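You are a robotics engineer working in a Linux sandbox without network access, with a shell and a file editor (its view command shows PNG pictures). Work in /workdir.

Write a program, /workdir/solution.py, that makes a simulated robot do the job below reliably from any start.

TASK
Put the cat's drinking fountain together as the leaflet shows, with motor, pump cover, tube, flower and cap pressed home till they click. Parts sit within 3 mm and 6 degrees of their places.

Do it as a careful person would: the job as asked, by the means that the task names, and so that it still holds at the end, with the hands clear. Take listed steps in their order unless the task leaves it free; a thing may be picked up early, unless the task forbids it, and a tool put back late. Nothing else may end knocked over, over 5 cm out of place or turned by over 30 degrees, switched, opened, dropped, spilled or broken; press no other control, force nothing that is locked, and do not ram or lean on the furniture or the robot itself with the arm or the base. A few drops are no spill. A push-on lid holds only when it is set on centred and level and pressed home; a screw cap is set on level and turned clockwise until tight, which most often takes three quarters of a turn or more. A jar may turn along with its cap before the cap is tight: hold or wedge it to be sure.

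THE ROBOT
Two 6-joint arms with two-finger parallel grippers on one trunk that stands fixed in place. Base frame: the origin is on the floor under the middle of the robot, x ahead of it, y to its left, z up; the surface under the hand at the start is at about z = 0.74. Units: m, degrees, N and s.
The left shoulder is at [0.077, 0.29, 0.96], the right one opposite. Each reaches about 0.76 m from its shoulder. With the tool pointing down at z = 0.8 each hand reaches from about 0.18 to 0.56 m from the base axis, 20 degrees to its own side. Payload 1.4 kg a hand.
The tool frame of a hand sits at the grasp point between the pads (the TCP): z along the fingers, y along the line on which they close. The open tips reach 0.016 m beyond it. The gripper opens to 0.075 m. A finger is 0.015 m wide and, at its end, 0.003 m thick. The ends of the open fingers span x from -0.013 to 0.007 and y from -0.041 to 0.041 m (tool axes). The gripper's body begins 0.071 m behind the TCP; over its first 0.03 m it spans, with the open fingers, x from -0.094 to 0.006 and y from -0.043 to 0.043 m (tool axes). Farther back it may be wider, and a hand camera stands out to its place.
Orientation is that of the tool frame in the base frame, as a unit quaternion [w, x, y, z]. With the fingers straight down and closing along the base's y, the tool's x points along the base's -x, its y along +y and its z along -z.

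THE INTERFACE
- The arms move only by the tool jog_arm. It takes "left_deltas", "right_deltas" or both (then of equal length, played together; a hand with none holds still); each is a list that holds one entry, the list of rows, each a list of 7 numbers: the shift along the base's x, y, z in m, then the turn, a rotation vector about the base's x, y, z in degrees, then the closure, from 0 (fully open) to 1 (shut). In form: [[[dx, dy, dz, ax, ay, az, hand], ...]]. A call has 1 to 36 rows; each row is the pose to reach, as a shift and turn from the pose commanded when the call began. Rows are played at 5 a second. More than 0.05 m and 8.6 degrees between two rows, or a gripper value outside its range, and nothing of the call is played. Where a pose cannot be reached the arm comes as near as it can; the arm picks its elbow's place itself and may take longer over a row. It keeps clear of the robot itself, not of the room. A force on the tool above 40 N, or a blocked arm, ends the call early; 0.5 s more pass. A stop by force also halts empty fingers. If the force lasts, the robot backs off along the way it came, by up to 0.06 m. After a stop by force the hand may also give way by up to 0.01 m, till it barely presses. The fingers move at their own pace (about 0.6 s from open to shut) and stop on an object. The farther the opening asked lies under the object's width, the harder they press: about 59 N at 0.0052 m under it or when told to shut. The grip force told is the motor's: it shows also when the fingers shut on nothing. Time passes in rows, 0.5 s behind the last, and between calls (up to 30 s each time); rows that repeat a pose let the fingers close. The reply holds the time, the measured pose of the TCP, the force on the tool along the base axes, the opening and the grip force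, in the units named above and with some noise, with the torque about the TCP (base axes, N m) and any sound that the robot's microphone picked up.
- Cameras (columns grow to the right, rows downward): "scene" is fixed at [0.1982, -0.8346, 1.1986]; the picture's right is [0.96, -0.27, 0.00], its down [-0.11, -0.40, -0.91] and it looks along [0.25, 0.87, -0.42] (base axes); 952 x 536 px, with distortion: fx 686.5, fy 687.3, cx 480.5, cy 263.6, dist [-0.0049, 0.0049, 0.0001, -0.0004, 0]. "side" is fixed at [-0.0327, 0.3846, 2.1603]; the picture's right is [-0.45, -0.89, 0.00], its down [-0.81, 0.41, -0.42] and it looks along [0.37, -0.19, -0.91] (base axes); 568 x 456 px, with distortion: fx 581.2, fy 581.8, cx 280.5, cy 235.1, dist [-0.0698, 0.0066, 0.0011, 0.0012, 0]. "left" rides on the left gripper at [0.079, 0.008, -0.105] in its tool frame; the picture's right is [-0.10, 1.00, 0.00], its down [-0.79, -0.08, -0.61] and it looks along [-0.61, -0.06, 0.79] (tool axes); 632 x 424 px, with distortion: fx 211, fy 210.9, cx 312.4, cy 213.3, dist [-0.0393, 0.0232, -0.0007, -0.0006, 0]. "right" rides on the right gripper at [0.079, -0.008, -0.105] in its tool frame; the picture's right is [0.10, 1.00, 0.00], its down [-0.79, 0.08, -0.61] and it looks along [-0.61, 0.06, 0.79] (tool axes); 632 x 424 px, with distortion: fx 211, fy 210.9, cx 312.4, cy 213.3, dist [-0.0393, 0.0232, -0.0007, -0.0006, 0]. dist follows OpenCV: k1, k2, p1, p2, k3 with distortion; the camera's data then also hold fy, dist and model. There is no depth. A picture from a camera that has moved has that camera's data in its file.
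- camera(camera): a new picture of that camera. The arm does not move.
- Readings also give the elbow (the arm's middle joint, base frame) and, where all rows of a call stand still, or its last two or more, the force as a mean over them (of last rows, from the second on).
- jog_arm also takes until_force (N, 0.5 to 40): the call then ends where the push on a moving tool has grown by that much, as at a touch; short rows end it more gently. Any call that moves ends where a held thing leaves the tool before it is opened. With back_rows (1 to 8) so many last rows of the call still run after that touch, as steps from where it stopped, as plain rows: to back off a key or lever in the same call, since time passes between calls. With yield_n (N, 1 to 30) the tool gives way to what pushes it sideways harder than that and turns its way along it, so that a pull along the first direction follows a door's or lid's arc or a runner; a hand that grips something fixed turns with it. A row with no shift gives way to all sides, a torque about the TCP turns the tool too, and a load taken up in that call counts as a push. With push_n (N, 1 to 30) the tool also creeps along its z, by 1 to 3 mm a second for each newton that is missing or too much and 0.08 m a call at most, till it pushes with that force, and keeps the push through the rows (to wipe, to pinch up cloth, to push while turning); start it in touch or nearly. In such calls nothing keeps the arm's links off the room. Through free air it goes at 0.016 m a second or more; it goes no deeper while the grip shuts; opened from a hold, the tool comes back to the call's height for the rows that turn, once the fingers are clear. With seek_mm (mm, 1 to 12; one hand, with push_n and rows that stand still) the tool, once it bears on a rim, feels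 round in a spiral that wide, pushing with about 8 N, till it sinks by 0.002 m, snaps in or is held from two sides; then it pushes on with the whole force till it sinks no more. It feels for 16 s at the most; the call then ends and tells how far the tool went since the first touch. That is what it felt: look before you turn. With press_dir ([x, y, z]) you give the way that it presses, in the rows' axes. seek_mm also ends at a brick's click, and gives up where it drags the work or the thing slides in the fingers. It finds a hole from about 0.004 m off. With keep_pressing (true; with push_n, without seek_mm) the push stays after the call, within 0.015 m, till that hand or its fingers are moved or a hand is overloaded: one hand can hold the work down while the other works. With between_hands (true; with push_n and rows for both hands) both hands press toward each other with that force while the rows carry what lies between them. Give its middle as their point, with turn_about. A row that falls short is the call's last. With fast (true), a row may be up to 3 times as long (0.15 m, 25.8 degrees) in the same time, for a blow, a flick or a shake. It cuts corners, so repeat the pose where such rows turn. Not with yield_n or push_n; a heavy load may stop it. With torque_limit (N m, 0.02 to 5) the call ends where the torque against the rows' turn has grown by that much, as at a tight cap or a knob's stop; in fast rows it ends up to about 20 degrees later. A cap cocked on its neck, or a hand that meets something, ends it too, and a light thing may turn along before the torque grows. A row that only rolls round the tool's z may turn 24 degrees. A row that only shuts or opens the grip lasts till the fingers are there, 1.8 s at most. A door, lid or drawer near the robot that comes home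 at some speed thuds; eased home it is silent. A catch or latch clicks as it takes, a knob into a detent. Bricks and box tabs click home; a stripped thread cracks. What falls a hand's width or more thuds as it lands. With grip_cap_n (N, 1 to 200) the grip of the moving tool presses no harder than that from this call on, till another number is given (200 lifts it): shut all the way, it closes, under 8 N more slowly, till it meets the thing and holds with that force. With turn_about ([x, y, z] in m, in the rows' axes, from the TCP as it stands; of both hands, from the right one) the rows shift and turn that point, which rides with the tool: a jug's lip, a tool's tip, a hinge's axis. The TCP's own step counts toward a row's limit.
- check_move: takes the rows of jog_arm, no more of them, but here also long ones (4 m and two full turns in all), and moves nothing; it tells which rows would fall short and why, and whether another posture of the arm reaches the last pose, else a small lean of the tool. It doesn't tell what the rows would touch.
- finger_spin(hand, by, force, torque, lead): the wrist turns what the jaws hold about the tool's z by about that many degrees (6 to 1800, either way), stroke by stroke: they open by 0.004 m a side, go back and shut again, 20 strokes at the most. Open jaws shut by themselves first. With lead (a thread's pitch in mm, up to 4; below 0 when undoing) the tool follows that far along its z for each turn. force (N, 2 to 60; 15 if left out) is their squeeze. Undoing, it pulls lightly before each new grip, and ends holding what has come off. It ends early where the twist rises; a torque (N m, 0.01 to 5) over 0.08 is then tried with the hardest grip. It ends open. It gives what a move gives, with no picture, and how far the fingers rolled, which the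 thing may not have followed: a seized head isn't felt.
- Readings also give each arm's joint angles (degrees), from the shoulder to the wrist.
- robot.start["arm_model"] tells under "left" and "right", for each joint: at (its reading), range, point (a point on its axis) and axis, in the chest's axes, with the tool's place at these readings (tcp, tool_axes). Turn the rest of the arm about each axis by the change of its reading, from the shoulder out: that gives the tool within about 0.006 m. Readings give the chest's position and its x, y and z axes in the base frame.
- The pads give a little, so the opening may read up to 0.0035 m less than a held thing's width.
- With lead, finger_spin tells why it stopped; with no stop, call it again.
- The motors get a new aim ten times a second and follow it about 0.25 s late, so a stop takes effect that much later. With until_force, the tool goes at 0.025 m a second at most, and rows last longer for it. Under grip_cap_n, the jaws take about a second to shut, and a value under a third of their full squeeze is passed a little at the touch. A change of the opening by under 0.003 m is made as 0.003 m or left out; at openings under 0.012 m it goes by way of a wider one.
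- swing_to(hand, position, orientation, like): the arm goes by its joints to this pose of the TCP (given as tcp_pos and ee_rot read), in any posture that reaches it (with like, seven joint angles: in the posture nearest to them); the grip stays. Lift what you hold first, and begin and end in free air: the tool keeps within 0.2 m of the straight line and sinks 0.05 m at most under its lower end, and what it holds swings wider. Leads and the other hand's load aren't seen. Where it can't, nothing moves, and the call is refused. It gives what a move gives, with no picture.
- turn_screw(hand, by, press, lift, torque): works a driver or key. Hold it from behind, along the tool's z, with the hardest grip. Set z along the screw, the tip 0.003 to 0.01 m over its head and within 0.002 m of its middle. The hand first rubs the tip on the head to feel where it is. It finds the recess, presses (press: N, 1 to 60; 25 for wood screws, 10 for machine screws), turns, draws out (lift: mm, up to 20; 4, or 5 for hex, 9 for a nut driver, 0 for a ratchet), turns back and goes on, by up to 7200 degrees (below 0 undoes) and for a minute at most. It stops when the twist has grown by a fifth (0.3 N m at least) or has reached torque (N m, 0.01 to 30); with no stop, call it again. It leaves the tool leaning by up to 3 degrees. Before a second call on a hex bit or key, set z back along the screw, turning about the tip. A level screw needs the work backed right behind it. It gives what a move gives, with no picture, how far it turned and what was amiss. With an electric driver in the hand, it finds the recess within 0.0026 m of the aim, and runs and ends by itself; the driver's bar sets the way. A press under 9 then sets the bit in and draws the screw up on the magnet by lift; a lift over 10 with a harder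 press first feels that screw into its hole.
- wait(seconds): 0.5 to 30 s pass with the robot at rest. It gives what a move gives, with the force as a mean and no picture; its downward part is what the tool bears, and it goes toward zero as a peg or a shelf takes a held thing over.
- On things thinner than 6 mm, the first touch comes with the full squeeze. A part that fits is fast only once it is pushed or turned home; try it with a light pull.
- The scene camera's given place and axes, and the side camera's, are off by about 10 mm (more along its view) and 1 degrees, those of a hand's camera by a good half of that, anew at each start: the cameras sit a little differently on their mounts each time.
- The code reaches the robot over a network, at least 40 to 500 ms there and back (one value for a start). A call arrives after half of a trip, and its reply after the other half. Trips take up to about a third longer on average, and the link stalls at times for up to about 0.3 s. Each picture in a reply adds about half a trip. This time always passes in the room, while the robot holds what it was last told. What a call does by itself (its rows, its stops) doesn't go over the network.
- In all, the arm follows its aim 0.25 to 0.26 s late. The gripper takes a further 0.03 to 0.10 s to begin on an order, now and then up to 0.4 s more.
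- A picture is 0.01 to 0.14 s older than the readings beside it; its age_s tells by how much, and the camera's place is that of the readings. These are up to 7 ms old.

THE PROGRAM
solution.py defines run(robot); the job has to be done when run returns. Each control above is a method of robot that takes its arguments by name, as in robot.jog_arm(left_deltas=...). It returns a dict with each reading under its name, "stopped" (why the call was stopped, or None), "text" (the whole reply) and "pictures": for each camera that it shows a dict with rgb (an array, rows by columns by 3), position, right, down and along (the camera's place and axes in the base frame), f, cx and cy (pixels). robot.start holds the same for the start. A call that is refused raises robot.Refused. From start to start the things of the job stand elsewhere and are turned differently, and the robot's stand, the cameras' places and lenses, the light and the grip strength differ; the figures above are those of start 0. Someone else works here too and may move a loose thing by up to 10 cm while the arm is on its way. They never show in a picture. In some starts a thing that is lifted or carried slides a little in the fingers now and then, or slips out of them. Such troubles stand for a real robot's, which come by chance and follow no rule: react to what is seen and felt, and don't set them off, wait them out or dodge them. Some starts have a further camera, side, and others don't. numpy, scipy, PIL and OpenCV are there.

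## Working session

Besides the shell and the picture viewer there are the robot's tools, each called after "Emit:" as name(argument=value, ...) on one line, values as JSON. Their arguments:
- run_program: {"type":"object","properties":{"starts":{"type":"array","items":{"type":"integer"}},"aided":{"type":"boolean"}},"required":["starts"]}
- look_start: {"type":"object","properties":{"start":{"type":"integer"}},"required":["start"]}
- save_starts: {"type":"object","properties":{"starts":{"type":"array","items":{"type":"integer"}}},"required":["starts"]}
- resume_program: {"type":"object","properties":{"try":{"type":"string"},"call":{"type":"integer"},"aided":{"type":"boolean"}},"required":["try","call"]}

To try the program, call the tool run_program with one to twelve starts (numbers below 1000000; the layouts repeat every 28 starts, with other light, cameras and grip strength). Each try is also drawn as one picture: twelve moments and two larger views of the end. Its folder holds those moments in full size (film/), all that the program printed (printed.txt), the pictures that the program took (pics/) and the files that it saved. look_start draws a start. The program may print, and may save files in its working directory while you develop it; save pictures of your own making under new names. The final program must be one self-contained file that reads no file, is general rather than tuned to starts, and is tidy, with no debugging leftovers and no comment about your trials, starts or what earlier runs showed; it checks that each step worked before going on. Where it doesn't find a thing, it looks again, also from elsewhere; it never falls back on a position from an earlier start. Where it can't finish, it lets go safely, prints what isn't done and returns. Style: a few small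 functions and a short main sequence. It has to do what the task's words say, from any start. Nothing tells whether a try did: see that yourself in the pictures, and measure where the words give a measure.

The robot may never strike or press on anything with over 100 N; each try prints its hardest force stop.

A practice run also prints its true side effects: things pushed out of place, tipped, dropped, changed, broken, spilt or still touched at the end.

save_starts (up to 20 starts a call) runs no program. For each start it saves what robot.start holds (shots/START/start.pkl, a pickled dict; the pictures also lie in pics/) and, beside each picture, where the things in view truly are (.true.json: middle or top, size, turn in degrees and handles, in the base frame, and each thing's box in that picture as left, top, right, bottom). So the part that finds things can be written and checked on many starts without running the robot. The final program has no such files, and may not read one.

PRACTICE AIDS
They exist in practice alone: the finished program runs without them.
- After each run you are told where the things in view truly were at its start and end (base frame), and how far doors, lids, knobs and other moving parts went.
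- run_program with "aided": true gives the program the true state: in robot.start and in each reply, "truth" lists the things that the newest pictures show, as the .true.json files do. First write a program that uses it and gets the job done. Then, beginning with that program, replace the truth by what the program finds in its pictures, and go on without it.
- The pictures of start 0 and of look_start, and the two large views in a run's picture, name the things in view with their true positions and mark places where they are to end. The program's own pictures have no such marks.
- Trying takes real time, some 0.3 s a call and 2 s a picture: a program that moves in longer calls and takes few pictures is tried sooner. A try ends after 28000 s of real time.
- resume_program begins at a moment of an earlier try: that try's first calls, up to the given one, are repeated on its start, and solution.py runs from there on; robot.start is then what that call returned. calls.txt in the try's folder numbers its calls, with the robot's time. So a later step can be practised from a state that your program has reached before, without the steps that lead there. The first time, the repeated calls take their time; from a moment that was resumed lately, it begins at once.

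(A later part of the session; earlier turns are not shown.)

```bash
cd /workdir; ls; cp -r src src_bak11; wc -l src/*; cat src/h_world.py
```

```text
dev
layouts.pkl
ov.py
ov2.py
pics
runs
shots
solution.py
src
src_bak1
src_bak10
src_bak2
src_bak3
src_bak4
src_bak5
src_bak6
src_bak7
src_bak8
src_bak9
start0
v
   110 src/a_geometry.py
   266 src/b_parts.py
   201 src/c_view.py
   171 src/d_find.py
   210 src/e_arm.py
    59 src/f_survey.py
   108 src/g_clear.py
   170 src/h_world.py
   258 src/i_plan.py
   433 src/j_act.py
   122 src/k_main.py
  2108 total


# ---------------------------------------------------------------- what is known of the workplace

def overall(matches):
    count = sum(match.count for match in matches.values())
    return Match(count, sum(match.count * match.share for match in matches.values()) / max(count, 1))


class Workplace:
    """The arms, the table and the parts on it, kept up to date with each picture."""

    def __init__(self, robot):
        self.arms = [Arm(robot, 'left'), Arm(robot, 'right')]
        self.fountain = []          # the basin, then the parts that sit in it
        self.loose = []
        self.lost = []              # things that are not where they were
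        self.seen = []              # the things that the last picture showed where they are taken to be
        self.site = np.zeros(3)     # where the basin was last found to stand well
        self.full_presses = 0       # how often the newest part that clicks was pressed with the full force
        self.table = height_map([]) > 0
        self.room = height_map([])

    @property
    def things(self):
        return self.fountain + self.loose

    @property
    def basin(self):
        return self.fountain[0]

    @property
    def clicks_due(self):
        return sum(thing.kind.clicks for thing in self.fountain) - sum(arm.clicks for arm in self.arms)

    @property
    def wants_pressing(self):
        return self.clicks_due > 0 and self.full_presses < 3

    def other(self, arm):
        return self.arms[arm is self.arms[0]]

    def nearest(self, point):
        return min(self.arms, key=lambda arm: arm.distance(point))

    def ground(self, without=None):
        return Ground([thing for thing in self.things + self.lost if thing is not without], self.room)

    def look(self, arm, pushed=False):
        view = arm.view()
        if arm.held:
            if arm.width < arm.held.kind.width - 6:
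                raise Trouble(f'the {arm.held.kind.name} has slipped')
            self.match_held(view, pushed)
        if arm.held and self.other(arm).post == 'watching':
            view = self.watch(arm, view)
        else:
            self.match(view)
        if arm.held:
            arm.held.pose = arm.tool @ arm.grip
        return view

    def match_held(self, view, pushed):
        """Finds how the held part lies in the fingers. It may swivel or slide there; its distance hardly shows."""
        arm, thing = view.arm, view.arm.held
        frame, closing = view.tool @ shift(z=PAD), view.tool[:3, 1]
        axis = unit(np.cross(np.cross(closing, (view.tool @ arm.grip)[:3, 2]), closing))
        frame[:3, :3] = np.c_[np.cross(closing, axis), closing, axis]

        def fitted(swivel, slide=0, play=(1.4, .7, 2, 2), spin=0):
            thing.pose = frame @ turn('y', swivel) @ turn('z', spin) @ inv(frame) @ view.tool @ arm.grip
            body = Body([thing], frame, (max(slide, 1 if thing.kind.square else .04), .5, *play))
            count, share = fit(view, [body], self.things)[thing]
            return share * min(count / 20, 1) - .002 * abs(swivel) * slide, thing.pose

        share, pose = fitted(0)
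        others = [fitted(swivel) for swivel in (-5, 5) if pushed or share < .55]
        if share < .55:
            others += [fitted(0, play=(4, 1, 8, 4))] + [fitted(swivel, 2.5) for swivel in range(-16, 17, 4)]
        if share < .55 and thing.kind.square:
            others += [fitted(swivel, 2.5, (4, 2, 2, 2), spin) for swivel, spin in product(range(-18, 19, 3), repeat=2)]
        thing.pose = max([(max(share + (.08 if pushed else .2), .6), pose)] + others, key=lambda entry: entry[0])[1]
        arm.grip = inv(view.tool) @ thing.pose

    def watch(self, arm, own_view):
        """Finds a held part from the other hand, for it hides the fountain from its own."""
        thing, view, lift = arm.held, self.other(arm).view(), 4
        view.blank_out(arm.tool, arm.width)
        self.match(view)
        if thing.kind is DISH and thing.pose[2, 3] < TABLE + DISH.home + 14:
            # How far the tube stands out of the dish's collar tells the dish's height.
            tube = Thing(TUBE, shift(*thing.pose[:2, 3], TABLE + TUBE.home))
            if fit(own_view, [on_table(tube, .7, 4, 0, 0)], [tube, thing])[tube].share > .5:
                thing.pose, lift = raised(thing.pose, TABLE + TUBE.home - tube.pose[2, 3]), .1
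        if fit(view, [on_table(thing, 4, lift, 1, 1.5)], self.things)[thing].share > .45 or lift < 1:
            arm.learn(arm.reading, thing.pose @ inv(arm.grip))
        return view

    def match(self, view):
        """Finds where the tool is among the things, and looks for those that are not in their places."""
        held = [arm.held for arm in self.arms]
        near = [[thing] for thing in self.loose if thing not in held and norm(thing.middle - view.eye) < 450]
        tool, poses, doubt = view.tool, [thing.pose for thing in self.things], view.arm.doubt(view.reading)
        doubt *= view.arm.post != 'watching'
        groups, missed, self.seen = [group for group in [self.fountain] + near if group], [], []
        while groups:
            bodies = [on_table(group[0], 2.5, spin=1.5)._replace(things=group) for group in groups]
            matches = fit(view, bodies, self.things, doubt)
            matches = [overall({thing: matches[thing] for thing in group}) for group in groups]
            poor = [count > 0 and share < .45 for count, share in matches]
            if not any(poor):
                self.seen = [thing for group, match in zip(groups, matches) if match.count >= 12 for thing in group]
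                view.arm.learn(view.reading, view.tool)
                break
            missed += [group for group, match, bad in zip(groups, matches, poor) if bad and match.count >= 20]
            groups = [group for group, bad in zip(groups, poor) if not bad]
            view.tool = tool
            for thing, pose in zip(self.things, poses):
                thing.pose = pose
        for group in missed:
            if self.follow(view, group):
                self.seen += group
            else:
                group[0].misses += 1
                if group[0].misses > 3:
                    self.lose(group[0])
        for thing in self.seen:
            thing.misses = 0

    def follow(self, view, group):
        """Looks for a thing that may have been moved: a large one by its outline, a small one by its colour."""
        thing, poses = group[0], [member.pose for member in group]
        if thing.kind.square:
            for doubt in (10, 44):
                match = overall(fit(view, [on_table(thing, doubt, spin=3)._replace(things=group)], self.things))
                if match.count > 150 and match.share > .6:
                    return True
                for member, pose in zip(group, poses):
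                    member.pose = pose
            return False
        found = [sighting for sighting in sightings(view, [thing.kind]) if sighting.quality > .45
                 and norm(sighting.thing.middle - thing.middle) < 130 and sighting.thing.tilt == thing.tilt]
        for best, *_ in choose(found, [thing.kind], taken=[other for other in self.things if other is not thing]):
            thing.pose = settled(best)
        return thing.pose is not poses[0]

    def lose(self, thing):
        """Takes it that a thing is not where it was."""
        thing.misses = 4
        self.loose = [other for other in self.loose if other is not thing]
        self.lost = [other for other in self.lost if other is not thing] + [thing]

    def missing(self):
        kinds = [BASIN] + STEPS
        for thing in self.things:
            kinds.remove(thing.kind)
        return kinds

    def complete(self):
        return not self.missing() and self.basin.misses < 4

    def bears(self, thing):
        """Whether a thing would be on the table where it is taken to be."""
        return self.table[cells_of(apply(thing.pose, skin_points(thing.kind, 10)))].mean() > .75

    def take_in(self, found, least=.1, doubtful=False):
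        """Adds the missing things that the sightings show."""
        for best, *_ in choose(found, self.missing(), taken=self.things, least=least):
            thing = Thing(best.thing.kind, settled(best), doubtful=doubtful and best.thing.kind.tumbles)
            (self.fountain if thing.kind is BASIN else self.loose).append(thing)
```

```bash
cd /workdir; cat src/a_geometry.py src/c_view.py
```

```text
"""Put the cat's drinking fountain together, step by step as its leaflet shows.

The hand cameras find each part by colour and outline. The arms' readings are some millimetres
off, so every grasp and every insertion is aimed from pictures that show the part together with
the fingers or with its seat. Lengths are in millimetres and poses are 4 x 4 matrices.
"""
import re
from collections import namedtuple
from contextlib import suppress
from dataclasses import dataclass
from functools import cache, partial
from itertools import product

import cv2
import numpy as np
from numpy.linalg import inv, norm
from scipy import ndimage
from scipy.optimize import least_squares
from scipy.spatial.distance import cdist
from scipy.spatial.transform import Rotation

TABLE = 740.0


class Trouble(Exception):
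    """A step did not work."""


class Blocked(Trouble):
    """A hand has met something on its way."""


class Moved(Trouble):
    """A thing is elsewhere than was planned for."""


# ---------------------------------------------------------------- poses

def shift(x=0.0, y=0.0, z=0.0):
    pose = np.eye(4)
    pose[:3, 3] = x, y, z
    return pose


def turn(axis, degrees):
    """The turn about an axis ('x', 'y' or 'z'), or one for each of many angles."""
    angle = np.radians(degrees)
    i, j = {'x': (1, 2), 'y': (2, 0), 'z': (0, 1)}[axis]
    pose = np.tile(np.eye(4), np.shape(angle) + (1, 1))
    pose[..., i, i] = pose[..., j, j] = np.cos(angle)
    pose[..., j, i], pose[..., i, j] = np.sin(angle), -np.sin(angle)
    return pose


def twist(step):
    """The pose that is shifted by step[:3] and turned by step[3:] (a rotation vector, degrees)."""
    pose = shift(*step[:3])
    pose[:3, :3] = Rotation.from_rotvec(step[3:], degrees=True).as_matrix()
    return pose


def step_between(start, end):
    """The shift and the turn (a rotation vector, degrees) that lead from one pose to another."""
    rotation = Rotation.from_matrix(end[:3, :3] @ start[:3, :3].T)
    return np.r_[end[:3, 3] - start[:3, 3], rotation.as_rotvec(degrees=True)]


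def shifted(poses, by):
    poses = np.array(poses)
    poses[..., :3, 3] += by
    return poses


def raised(poses, by):
    return shifted(poses, [0, 0, by])


def stepped(pose, step):
    """The pose after a shift and a turn about its own origin, both in the base frame."""
    result = shifted(pose, step[:3])
    result[:3, :3] = twist(step)[:3, :3] @ pose[:3, :3]
    return result


def apply(pose, points):
    return points @ np.swapaxes(pose[..., :3, :3], -1, -2) + (pose[:3, 3] if pose.ndim == 2 else pose[..., None, :3, 3])


def unit(vectors):
    return vectors / (norm(vectors, axis=-1, keepdims=True) + 1e-12)


def lattice(xs, ys, zs):
    return np.stack(np.meshgrid(xs, ys, zs), -1).reshape(-1, 3)


def at_level(eye, points, level):
    """Where the lines of sight from an eye through the points meet a level."""
    return eye + (points - eye) * (level - eye[2]) / (points[..., 2:] - eye[2])


def angle_of(y, x):
    return np.degrees(np.arctan2(y, x))


def pointing(heading, lean):
    """The tool's orientation: fingers down, leaning forward along a heading, closing level."""
    return turn('z', heading) @ turn('y', 180.0 - np.asarray(lean))



# ---------------------------------------------------------------- pictures

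# The two edges of a finger that its camera sees against the room (tool axes, y from the pad).
FINGER_OUTER = np.array([(5.6, 2.4, 15.8), (5.7, 5.4, -.3), (5.8, 7.4, -11.6), (5.9, 12.9, -25.1),
                         (5.9, 18.7, -38.8), (5.9, 22.3, -47.7)])
FINGER_INNER = np.array([(6, .3, 16), (-5, 0, 15.7), (-13.2, .1, 7.1), (-18.5, .1, .8), (-31.3, 1, -13),
                         (-41.1, 1.6, -24)])
FINGER_ROOT = np.array([(7, 0, -68), (7, 23, -53), (7, 23, -68), (-94, 0, -68), (-94, 8, -68)])
PALM = np.array([(x, y, z) for x in (8, -90) for y in (-50, 50) for z in (-64, -110)])
TONES = np.float32([(1 / 3, .82, .47), (1 / 3, 0, -.94), (1 / 3, -.82, .47)])     # to brightness and two hues


def both_fingers(points, opening):
    points = points + [0, opening / 2, 0]
    return [points, points * [1, -1, 1]]


@dataclass(eq=False)
class Fingers:
    pose: np.ndarray
    opening: float

    def edges(self, eye):
        pieces = []
        for line, outward in ((FINGER_OUTER, 1), (FINGER_INNER, -1)):
            for points, sign in zip(both_fingers(line, self.opening), (outward, -outward)):
                along = np.diff(points, axis=0)
                pieces += [(points[:-1] + share * along, unit(along), 0 * along + [0, sign, 0], 0 * along + LIGHTER)
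                           for share in (.1, .3, .5, .7, .9)]
        return map(np.concatenate, zip(*pieces))


def sample(image, pixels, how=cv2.INTER_LINEAR):
    """An image's values at pixels (an array of rows of them)."""
    pixels = np.clip(pixels, -9, 9999).astype(np.float32)
    if not pixels.size:
        return np.zeros(pixels.shape[:2] + image.shape[2:], image.dtype)
    return cv2.remap(image, pixels, None, how, borderMode=cv2.BORDER_REPLICATE)


def contrast(before, after, side):
    """How strong the edges between two samples are; nothing where they change the wrong way."""
    change = after - before
    return np.sqrt(np.einsum('...i,...i', change, change)) * (np.einsum('...i,...i', change, np.float32(side)) >= 0)


def outline_mask(shape, pixel_sets):
    mask = np.zeros(shape[:2], np.uint8)
    for pixels in pixel_sets:
        cv2.fillConvexPoly(mask, cv2.convexHull(np.round(np.clip(pixels, -9999, 9999)).astype(np.int32)), 1)
    return mask


class View:
    """A hand camera's picture, with the best guess of where the tool truly was."""

    def __init__(self, picture, tool, mount):
        self.tool, self.mount = tool, mount
        self.focal = np.array([picture['f'], picture.get('fy', picture['f'])])
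        self.centre = np.array([picture['cx'], picture['cy']])
        self.lens = np.array(picture.get('dist', [0] * 5), float)
        self.rgb = np.asarray(picture['rgb'], np.float32)
        self.smooth = cv2.GaussianBlur(self.rgb @ TONES / self.rgb.mean(), (0, 0), .6)
        self.clear = np.pad(np.ones(np.subtract(self.rgb.shape[:2], 6), np.uint8), 3)

    def blank_out(self, tool, opening):
        """Leaves out the part of the picture that a gripper covers."""
        covers = both_fingers(np.r_[FINGER_OUTER, FINGER_INNER, FINGER_ROOT], opening) + [PALM]
        mask = outline_mask(self.rgb.shape, [self.project(apply(tool, points)) for points in covers])
        self.clear[cv2.dilate(mask, np.ones((5, 5), np.uint8)) > 0] = 0

    @property
    def eye(self):
        return apply(self.tool, self.mount[:3, 3])

    def project(self, points):
        points = apply(inv(self.tool @ self.mount), points)
        depth = np.maximum(points[..., 2], .3 * np.hypot(points[..., 0], points[..., 1]) + 1e-6)
        x, y = points[..., 0] / depth, points[..., 1] / depth
        k1, k2, p1, p2, k3 = self.lens
        r = x * x + y * y
        stretch = 1 + r * (k1 + r * (k2 + r * k3))
        bent = [x * stretch + 2 * p1 * x * y + p2 * (r + 2 * x * x),
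                y * stretch + 2 * p2 * x * y + p1 * (r + 2 * y * y)]
        return np.stack(bent, -1) * self.focal + self.centre

    def shows(self, points):
        return sample(self.clear, self.project(points)[None], cv2.INTER_NEAREST)[0] > 0

    def find_edges(self, pixels, normals, side, reach):
        """How far along their normals the picture's edges lie from the pixels, and how sure each is."""
        steps = np.arange(-reach - 1, reach + 1.1, .5)
        lines = pixels[:, None] + normals[:, None] * steps[:, None]
        beside = (normals[:, ::-1] * [1, -1])[:, None]
        profile = sum(sample(self.smooth, lines + k * beside, cv2.INTER_CUBIC) for k in (-1, 0, 1)) / 3
        strength = contrast(profile[:, :-2], profile[:, 2:], side[:, None])
        low, middle, high, steps = strength[:, :-2], strength[:, 1:-1], strength[:, 2:], steps[2:-2]
        score = (middle >= np.maximum(low, high)) * np.minimum(middle, .15) * np.exp(-(steps / reach) ** 2)
        best = np.arange(len(pixels)), score.argmax(1)
        low, middle, high = low[best], middle[best], high[best]
        offset = steps[best[1]] + np.clip(.25 * (low - high) / np.minimum(low - 2 * middle + high, -1e-9), -.25, .25)
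        return offset, np.clip((middle - .012) / .05, 0, 1) * (score[best] > 0)


# ---------------------------------------------------------------- fitting outlines to a picture

# Things that move as one: the frame of their freedom, and how far they may be off in it (mm, degrees).
Body = namedtuple('Body', 'things frame doubt')
Edges = namedtuple('Edges', 'points normals side weight')
Match = namedtuple('Match', 'count share')


def visible_edges(view, thing, scene):
    points, along, outward, side = thing.edges(apply(inv(thing.pose), view.eye))
    keep = view.shows(apply(thing.pose, points))
    keep[keep] = ~hidden(apply(thing.pose, points[keep]), view.eye, scene, thing)
    at, ahead, outside = view.project(apply(thing.pose, np.array([points, points + .1 * along, points + .1 * outward])))
    normals = unit(ahead - at)[:, ::-1] * [1, -1]
    normals *= np.where(((outside - at) * normals).sum(1) < 0, -1, 1)[:, None]
    return Edges(points[keep], normals[keep], side[keep], np.minimum(6 * norm(ahead - at, axis=1), 1.5)[keep])


def gather(edges, things):
    """The edges of several things as one set, in the base frame."""
    placed = [edges[thing]._replace(points=apply(thing.pose, edges[thing].points)) for thing in things]
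    return Edges(*map(np.concatenate, zip(*placed)))


def best_shift(view, edges, frame, doubt):
    """The shift in a frame, within two and a half times the doubt, that lays the edges best on the picture's."""
    points, normals, side, _ = (values[::len(edges.points) // 160 + 1] for values in edges)
    if len(points) < 8 or max(doubt) < 1.5:
        return np.zeros(3)
    spacing = max(1.2 if min(doubt) < 1.5 else 2.0, max(doubt) / 16)
    counts = [int(2.5 * value / spacing) * (value >= 1.5) for value in doubt]
    shifts = spacing * np.stack(np.meshgrid(*[np.arange(-n, n + 1) for n in counts]), -1).reshape(-1, 3)
    pixels = view.project(points + (shifts @ frame[:3, :3].T)[:, None])
    across, along = (np.minimum(contrast(*(sample(view.smooth, pixels + k * way) for k in (-1.5, 1.5)), sign), .3)
                     for way, sign in ((normals, side), (normals[:, ::-1] * [1, -1], EITHER)))
    score = (across - .7 * along).mean(1) - .001 * ((shifts / np.maximum(doubt, 1.5)) ** 2).sum(1)
    return shifts[score.argmax()]


def fit(view, bodies, scene, tool_doubt=(0,) * 6, search=True):
    """Moves the bodies and the view's tool till the outlines lie on the picture's edges.

    Tells for each thing how many of its edge points should show, and which share of them does.
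    """
    things = list(dict.fromkeys(thing for body in bodies for thing in body.things))
    bodies = [Body(things, view.tool, tool_doubt)] + bodies
    doubt = np.maximum([body.doubt for body in bodies], 1e-3)
    moved = np.zeros(doubt.shape)

    def move(index, step):
        moved[index] += step
        frame = bodies[index].frame
        motion = frame @ twist(step) @ inv(frame)
        if index == 0:
            view.tool = inv(motion) @ view.tool
        else:
            for thing in bodies[index].things:
                thing.pose = motion @ thing.pose

    edges = {thing: visible_edges(view, thing, scene) for thing in things}
    if search:
        for index, body in enumerate(bodies):
            move(index, np.r_[best_shift(view, gather(edges, body.things), body.frame, doubt[index, :3]), 0, 0, 0])
        edges = {thing: visible_edges(view, thing, scene) for thing in things}
    owner = np.repeat(np.arange(len(things)), [len(edges[thing].side) for thing in things])
    if len(owner) == 0:
        return dict.fromkeys(things, Match(0, 0))
    members = [np.isin(owner, [things.index(thing) for thing in body.things])[:, None] for body in bodies]
    for reach in (4, 3, 2, 1.5, 1.5):
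        points, normals, side, worth = gather(edges, things)
        pixels = view.project(points)
        offset, sure = view.find_edges(pixels, normals, side, reach)
        slope = ((view.project(points + .01 * np.eye(3)[:, None]) - pixels) * normals).sum(-1).T / .01
        effect = np.hstack([member * np.c_[slope @ body.frame[:3, :3],
                                           np.radians(np.cross(points - body.frame[:3, 3], slope) @ body.frame[:3, :3])]
                            for member, body in zip(members, bodies)])
        steps, firmness = np.zeros(doubt.size), doubt.ravel() ** -2
        for _ in range(3):
            weight = worth * sure / (1 + ((offset - effect @ steps) * 3 / reach) ** 2)
            steps = np.linalg.solve(effect.T * weight @ effect + np.diag(firmness),
                                    effect.T @ (weight * offset) - firmness * moved.ravel())
        for index, step in enumerate(steps.reshape(-1, 6)):
            move(index, step)
    met = sure * (abs(offset) < .8)
    return {thing: Match((owner == k).sum(), met[owner == k].sum() / max(1, (owner == k).sum()))
            for k, thing in enumerate(things)}


def true_mount(picture, tool, opening):
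    """Where a camera sits on its gripper, from where it shows the fingers."""
    camera, axes = shift(*1000 * np.array(picture['position'])), [picture[key] for key in ('right', 'down', 'along')]
    camera[:3, :3] = Rotation.from_matrix(np.transpose(axes)).as_matrix()
    view, fingers = View(picture, tool, inv(tool) @ camera), Fingers(tool, opening)
    match = fit(view, [Body([fingers], camera, (7, 7, 14, .5, .5, .5))], [])[fingers]
    return inv(fingers.pose) @ camera, match.share
```

```bash
cd /workdir; cat src/j_act.py
```

```text
# ---------------------------------------------------------------- moving about

# Poses from which a hand looks at the table: bearing outward, distance from the arm's base, height, lean.
PARKING = (25, 270, 970, 0)
FIRST_TOUR = [PARKING, (-5, 310, 950, 5), (-35, 340, 950, 5), (-30, 490, 970, 22), (-3, 490, 970, 22),
              (22, 470, 970, 22)]
SECOND_TOUR = [(10, 520, 930, 25), (-15, 520, 930, 25), (-40, 500, 950, 22), (-22, 400, 940, 10), (10, 400, 920, 10),
               (15, 230, 930, -5), (-40, 250, 930, -5)]


def lookout(arm, bearing, distance, height, lean):
    return shift(*arm.base[:2]) @ turn('z', arm.side * bearing) @ shift(distance, 0, height) @ pointing(0, lean)


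def lookouts_at(work, spots):
    return [(arm, lookout(arm, *spot)) for arm in work.arms for spot in spots]


def lookouts_round(work, point):
    """Three lookouts, for the nearer arm, round a point."""
    arm = work.nearest(point)
    lean = np.clip((arm.distance(point) - 400) / 8, 0, 25)
    distance = np.clip(arm.distance(point) - 5 * lean, 260, 520)
    return [(arm, lookout(arm, np.clip(arm.side * arm.heading(point) + aside, -45, 30), distance, 940, lean))
            for aside in (0, 12, -12)]


def lookouts_close_to(work, point):
    """Three lookouts, for the nearer arm, that show a point closely and from different sides."""
    arm, leans = work.nearest(point), np.arange(45, -1, -5)
    for roll in (0, 60, -60):
        tools = shift(*point) @ pointing(arm.heading(point), leans) @ turn('z', roll) @ shift(25, 0, -80)
        yield arm, tools[strain(arm, tools, work.ground(), WIDEST, 20, most=np.inf).argmin()]


def way_to(arm, goal, ground, points, inward):
    """Poses that lead over everything to above the goal. The arm swings as at the nearer end, drawn in by a share."""
    ends = arm.within_reach(np.array([arm.tool, goal]))
    joints, parked = arm.joints_for(ends), arm.joints_for(lookout(arm, *PARKING))
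    posture = (1 - inward) * joints[arm.distance(ends[:, :3, 3]).argmin()] + inward * parked
    corners = [joints[0], *(np.r_[end[0], posture[1:4], end[4:]] for end in joints), joints[1]]
    way = arm.pose_for(along_line(np.array(corners) * [2, 1.5, 1, 1, 1, 1], 7) / [2, 1.5, 1, 1, 1, 1])
    for _ in range(2):
        heights = way[:, 2, 3] + ground.lift(apply(way, points))
        way[:, 2, 3] = np.minimum(np.maximum.accumulate(heights), np.maximum.accumulate(heights[::-1])[::-1])
        way = arm.within_reach(way)
    return way


def travel(work, arm, goal, post=None):
    """Goes to above the goal, by the way that keeps best off what stands round the table."""
    ground, points = work.ground(arm.held), np.r_[hand_points(WIDEST), hand_points(0)]
    if arm.held:
        points = np.r_[points, apply(arm.grip, skin_points(arm.held.kind, 10))]
    ways = [way_to(arm, goal, ground, points, inward) for inward in (0, .15, .3, .5)]
    way = min(ways, key=lambda way: ground.intrusion(apply(way, points)).max())
    arm.post = None
    arm.move([way[0], way[0], *way])
    arm.post, arm.lag = post, np.zeros(3)


def park(work, arm):
    if arm.post != 'parked':
        travel(work, arm, lookout(arm, *PARKING), 'parked')


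def go(work, arm, goal):
    """Goes to above the goal, with the other arm out of the way."""
    if work.other(arm).post == 'watching':
        park(work, arm)
    park(work, work.other(arm))
    travel(work, arm, goal)


def come_to_watch(work, arm, busy):
    """Brings a free hand to where it sees the fountain from above and aside, clear of the other hand's poses there."""
    middle, others = work.basin.middle, apply(busy, hand_points(WIDEST)).reshape(-1, 3)
    posts = [shift(*middle[:2]) @ turn('z', arm.heading(middle)) @ shift(-back, aside * arm.side, 985) @ pointing(0, 15)
             for back, aside in sorted(product(range(60, 221, 20), (165, 185, 205)), key=sum)]
    arm.opening = WIDEST
    go(work, arm, max(posts, key=lambda post: min(cdist(apply(post, hand_points(WIDEST)), others).min(), 60)))
    arm.move([], rest=4)
    for _ in range(2):
        work.look(arm)
    if norm(work.basin.middle - middle) > 15:
        raise Moved('the basin has been moved')
    arm.post = 'watching'


def tour(work, lookouts):
    """Yields a view from each lookout, with the fingers wide open."""
    for arm, pose in lookouts:
        go(work, arm, pose)
        if arm.opening < WIDEST:
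            arm.set_fingers(WIDEST)
        yield arm.view()


def survey(work):
    """Finds the table and the parts on it."""
    views = list(tour(work, lookouts_at(work, FIRST_TOUR)))
    for view in views:
        view.mount = view.arm.mount
    calibrate(work.arms, views)
    for view in views:
        view.tool = view.arm.truly(view.reading)
    work.take_in([sighting for view in views for sighting in sightings(view, work.missing())])
    for view in views:
        view.tool = view.arm.truly(view.reading)
        work.match(view)
    work.table = table_map(views, work.things)
    work.room = room_map(work.table)


def search(work):
    """Looks for the things that are missing: where they were last, then all over the table."""
    near = [spot for thing in work.lost for spot in lookouts_round(work, thing.middle)]
    area = work.table & np.any([swept(thing, 0, 100) for thing in work.lost] or [work.table], 0)
    found, views = [], tour(work, near + lookouts_at(work, SECOND_TOUR + FIRST_TOUR))
    while not work.complete() and (view := next(views, None)):
        work.match(view)
        new = sightings(view, work.missing()) + guesses(view, work.missing(), work.things, area)
        found += [sighting for sighting in new if work.bears(sighting.thing) or not sighting.thing.lying]
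        work.take_in(found, least=.5, doubtful=True)
    work.take_in(found, doubtful=True)
    work.lost = []


def examine(work, thing):
    """Finds from close by which way up a part lies that may have fallen."""
    found, nearby = [], swept(thing, 0, 70)
    work.lose(thing)
    for view in tour(work, lookouts_close_to(work, thing.middle)):
        work.match(view)
        found += guesses(view, [thing.kind], work.things, nearby)
    if chosen := choose(found, [thing.kind], taken=work.things, least=.3):
        thing.pose = settled(chosen[0][0])
    elif thing.tilt > 0:
        raise Trouble(f'the {thing.kind.name} is not where it was')
    thing.doubtful, thing.misses = False, 0
    work.lost.remove(thing)
    work.loose.append(thing)


# ---------------------------------------------------------------- taking and leaving parts

# Where a part is tried on its seat, one after the other: along the camera's line of sight and across it.
ASIDE = ((0, 0), (-1.8, 0), (1.8, 0), (0, 1.5), (0, -1.5), (-3.8, 0), (3.8, 0), (0, 0))


def home_in(work, arm, goal, within, looks):
    """Steers and looks by turns, till a picture shows the tool at its goal: the joints have play."""
    for _ in range(looks):
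        arm.steer(arm.within_reach(goal()), .7 * within)
        work.look(arm)
        if arm.off(arm.within_reach(goal())) < within:
            break


def expect(work, thing):
    if thing not in work.seen:
        work.lose(work.basin if thing in work.fountain else thing)
        raise Trouble(f'the {thing.kind.name} is not where it was')


def close_in(work, arm, thing, grasp, opening):
    """Brings the open fingers round a thing, looking on the way down."""
    places, planned = {other: other.middle for other in work.things}, thing.pose

    def over(gap):
        if any(other not in work.things or norm(other.middle - place) > 15 for other, place in places.items()):
            raise Moved('something has been moved')
        if norm(step_between(planned, thing.pose)[3:]) > 20:
            raise Moved(f'the {thing.kind.name} lies turned another way')
        return raised(thing.pose @ grasp, gap)

    go(work, arm, over(30))
    arm.set_fingers(opening)
    work.look(arm)
    home_in(work, arm, lambda: over(25), 2.5, 4)
    expect(work, thing)
    home_in(work, arm, lambda: over(0), 1.6, 3)


def pick(work, arm, thing, grasp):
    kind, opening = thing.kind, opening_for(thing.kind, grasp)
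    close_in(work, arm, thing, grasp, opening)
    grip = inv(arm.tool) @ thing.pose
    arm.set_fingers(0, grip_cap_n=60 if kind.clicks or kind is CARTRIDGE else 45 if kind.square else 25)
    if not kind.width - 5.5 < arm.width < opening - TAKE + 2.5:
        arm.set_fingers(opening)
        raise Trouble(f'the fingers did not close on the {kind.name}')
    arm.held, arm.grip = thing, shifted(grip, [0, -apply(grip, np.array([0, 0, kind.grip + 7]))[1], 0])
    arm.rise(20)
    work.look(arm)


def foot_height(arm):
    """How high over the table the held part's foot is, or else the fingertips."""
    return (arm.tool @ (arm.grip if arm.held else shift(z=TIP)))[2, 3] - TABLE


def sink(arm, level, force):
    """Lowers the held part towards a level over the table, till it bears on something. The arm gives under a push."""
    free = min(arm.push, 2)
    for _ in range(30):
        push = max(arm.push - free, 0)
        gap = foot_height(arm) + push / 5 - level
        if gap < -2.5 or push > (force if gap < 4 else max(force, 9)):
            break
        arm.bear(np.clip(gap / 2, 2.5, 7 if push < 3 else 3.5), push if push > 4 and arm.held else 0)


def touch_down(arm, level):
    """Lowers the held part in small steps towards a level over the table, till it barely touches something."""
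    free = np.clip(arm.push, 0, 2)
    for _ in range(12):
        if foot_height(arm) < level - 2.5 or arm.push - free > 2.3:
            break
        arm.bear(2.5, 0)


def unload(arm):
    """Takes the push off the hand."""
    for _ in range(4):
        if arm.push < 8:
            break
        arm.bear(-arm.push / 2.2, .3 * arm.push)
    if arm.push > 4 or arm.bracing.any():
        arm.bear(-max(arm.push, 0) / 1.8, 0)
    arm.relax()


def press(work, arm, more=0):
    """Pushes straight down till the fountain's parts have clicked, and so many more, or till it slides off."""
    lowest = foot_height(arm) - 12
    for _ in range(36):
        if work.clicks_due + more <= 0 or arm.push > 33 or foot_height(arm) + arm.push / 2 < lowest:
            break
        arm.bear(2.5, arm.push * (arm.push > 4))
    work.full_presses += arm.push > 33
    unload(arm)


def release(arm, opening):
    """Lets go of the part and draws the fingers up off it."""
    arm.set_fingers(opening)
    kind, arm.held = arm.held.kind, None
    arm.rise(kind.height - kind.grip + 12)


def put_down(work, arm, places):
    """Stands the held part on the best of the places on the table."""
    thing, place = arm.held, spun_to_suit(work, arm, places)
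    go(work, arm, raised(place, 25) @ inv(arm.grip))
    work.look(arm)
    for gap in (25, 6):
        home_in(work, arm, lambda: raised(place, gap) @ inv(arm.grip), 2.5, 2)
    sink(arm, place[2, 3] - TABLE, 3)
    thing.pose = shifted(place, (arm.tool @ arm.grip - place)[:3, 3])
    thing.pose = at_rest(thing, thing.middle[:2])
    unload(arm)
    release(arm, opening_for(thing.kind, inv(arm.grip)))
    work.look(arm)


def footing(arm, tool):
    """The grip that takes the held part for upright, with its lowest point for a foot, if the tool stood so."""
    thing = Thing(arm.held.kind, tool @ arm.grip)
    lowest = apply(thing.pose, skin_points(thing.kind, 10))[:, 2].min()
    return inv(tool) @ shift(*thing.middle[:2], lowest) @ turn('z', angle_of(thing.pose[1, 0], thing.pose[0, 0]))


def let_go(work, arm):
    """Sets down whatever the hand still holds, however that lies in the fingers; it is then to be found anew."""
    thing, ground = arm.held, work.ground(arm.held)
    arm.move([], rest=5)
    thing.pose = arm.tool @ arm.grip
    if arm.holds:
        places, grips = free_places(work, thing, ground, [0]), [footing(arm, arm.tool), footing(arm, pointing(0, 10))]
        arm.grip = grips[np.isfinite(strain_at(arm, thing.kind, places, inv(grips), ground)).any((0, 2)).argmax()]
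        thing.pose = spun_to_suit(work, arm, places)
        go(work, arm, raised(thing.pose, 30) @ inv(arm.grip))
        goal = raised(thing.pose, 20) @ inv(arm.grip)
        work.match(arm.view())
        arm.steer(arm.within_reach(goal), 3)
        sink(arm, -5, 4)
        unload(arm)
    work.lose(thing)
    release(arm, arm.width + TAKE)


def drag(work, arm, thing, way):
    """Bears on a part with the shut fingers and draws it nearer."""
    close_in(work, arm, thing, dragging_grasp(work, arm, thing), 0)
    start, level = arm.tool, 3 if thing.kind.square else foot_height(arm) - 10
    for _ in range(4):
        sink(arm, level, 7)
        arm.nudge(25 * way, 6)
    thing.pose = shifted(thing.pose, (arm.tool - start)[:3, 3] * [.7, .7, 0])
    arm.nudge(-arm.lag)
    arm.rise(70)
    work.look(arm)


def ease_toward(arm, goal):
    """Moves a wide part only a little toward its goal, and the dish toward its high side: it may lever the tube out."""
    offset = (goal - arm.tool)[:3, 3] * [1, 1, 0]
    tilt = arm.held.pose[:3, 2] * [1, 1, 0] * (arm.held.kind is DISH)
    arm.steer(shifted(goal, 1.3 * unit(offset - 160 * tilt) - offset), .8)


def gap_left(thing, seat, eye):
    """How far a part is over its seat (a pose), with what its tilt adds on the high side.

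    A picture hardly shows a round part's distance, so its height also counts as it would be on the seat's axis.
    """
    offset, sight = (thing.pose - seat)[:3, 3], eye - thing.middle
    if thing.kind.square:
        return offset[2] + thing.kind.radius * max(norm(thing.pose[2, :2]) - .014, 0)
    behind = max(-offset[:2] @ sight[:2], 0) * sight[2] / (sight[:2] @ sight[:2])
    return offset[2] + min(behind, 3) + min(thing.kind.radius, 20) * max(norm(thing.pose[2, :2]) - .035, 0)


def over_seat(work, arm, seat, height):
    """The tool's pose when the held part is so high over its seat (a pose in the basin's frame)."""
    return work.basin.pose @ raised(seat, height) @ inv(arm.grip)


def hover(work, arm, seat):
    """Brings the held part over its seat. Gives the shifts from there at which it is to be tried."""
    kind, over = arm.held.kind, partial(over_seat, work, arm, seat)
    if kind.square:
        heights = (0, kind.depth / 2, kind.depth + 15)
        come_to_watch(work, work.other(arm), np.array([over(height) for height in heights]))
    else:
        park(work, work.other(arm))
    travel(work, arm, over(kind.depth + 15))
    sight = unit((work.look(arm).eye - arm.held.middle) * [1, 1, 0])
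    home_in(work, arm, lambda: over(max(kind.depth + 12, 82 - kind.home)), 2, 3)
    expect(work, work.basin)
    return np.dot(ASIDE, [sight, np.cross([0, 0, 1], sight)])


def line_up(work, arm, seat, gap, aside):
    """Steers the held part to a little over the gap at which it has stopped, and aside while it is not yet in."""
    kind, over = arm.held.kind, partial(over_seat, work, arm, seat)
    with suppress(Blocked):
        if kind.square and gap < kind.depth - 20:
            ease_toward(arm, over(gap + 3))
        else:
            home_in(work, arm, lambda: shifted(over(gap + 3), aside * (kind.square or gap > kind.depth - 4)), .8, 8)


def enter(work, arm, seat):
    """Lowers the held part into its seat, trying a little aside where it catches.

    What catches on the tube's top may lever the pump cover out, so such parts are first tried with a light touch.
    """
    kind, due = arm.held.kind, work.clicks_due
    gap, on_tube = kind.depth + 1, kind in (FLOWER, CAP)
    for lightly, (attempt, aside) in product([True] * on_tube + [False], enumerate(hover(work, arm, seat))):
        line_up(work, arm, seat, gap, aside)
        if lightly:
            touch_down(arm, kind.home)
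        else:
            sink(arm, kind.home + kind.drop - 3 * kind.square, 13 if kind is CARTRIDGE else 6)
        unload(arm)
        eye = work.look(arm, pushed=True).eye
        gap, popped = gap_left(arm.held, work.basin.pose @ seat, eye), kind is FLOWER and work.clicks_due > due
        if gap - kind.drop < min(kind.depth - 2, kind.proud + .25 * attempt) and not popped:
            return
        clear_by = max(kind.depth + 1 - gap, 0) * on_tube
        arm.rise(clear_by + 4 + 3 * on_tube)
        gap += clear_by
        if popped:
            raise Trouble('a part under the flower has come loose')
    raise Trouble(f'the {kind.name} does not go into its seat')


def astray(work, view, thing):
    """Whether a picture shows enough of a part to tell that it is off its seat. It is then taken to be where shown."""
    seat, middle = thing.pose, thing.middle
    count, share = fit(view, [on_table(thing, 2, 2, 3, 1)], work.things)[thing]
    aside = norm(np.cross(thing.middle - middle, unit(thing.middle - view.eye)))
    off = share < .35 or aside > (3.2 if thing.kind.clicks else 2.2) or thing.pose[2, 2] < np.cos(np.radians(5.5))
    thing.pose = seat
    if off := off and count > (30 if thing is work.fountain[-1] else 50):
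        fit(view, [on_table(thing, 10 if share < .35 else 2, 3, 5, 1)], work.things)
    return off


def check_seat(work, arm):
    """Takes the newest part and its like for loose again, if they are astray and have not clicked home."""
    kind, view = work.fountain[-1].kind, work.look(arm)
    if work.clicks_due > 0 or not kind.clicks:
        for thing in [thing for thing in work.fountain if thing.kind is kind and astray(work, view, thing)]:
            work.fountain.remove(thing)
            work.loose.insert(0, thing)


def insert(work, arm, seat):
    """Puts the held part in its seat and lets go. Those on the basin's floor are pressed home in the grip."""
    thing, kind = arm.held, arm.held.kind
    seat = inv(work.basin.pose) @ spun_to_suit(work, arm, work.basin.pose @ seat[None], True)
    enter(work, arm, seat)
    work.full_presses *= not kind.clicks
    if kind in (MOTOR, COVER):
        press(work, arm, 1)
    elif kind is CARTRIDGE:
        sink(arm, 2, 26)
        for twist in (5, -10, 5):
            arm.nudge([0, 0, 0, 0, 0, twist])
        unload(arm)
    release(arm, kind.width + LEAVE)
    thing.pose = work.basin.pose @ seat
    work.loose.remove(thing)
    work.fountain.append(thing)
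    check_seat(work, arm)


def press_on(work, thing):
    """Presses a seated part home with the fingertips: pressed in the grip, a tall one may lever a lower one out."""
    arm, grasp, opening = pressing_grasp(work, thing)
    close_in(work, arm, thing, grasp, opening + 8)
    arm.set_fingers(opening)
    press(work, arm)
    arm.rise(8)
    arm.set_fingers(opening + 8)
    arm.rise(thing.pose[2, 3] - TABLE + thing.kind.height + 20 - foot_height(arm))
    check_seat(work, arm)
```

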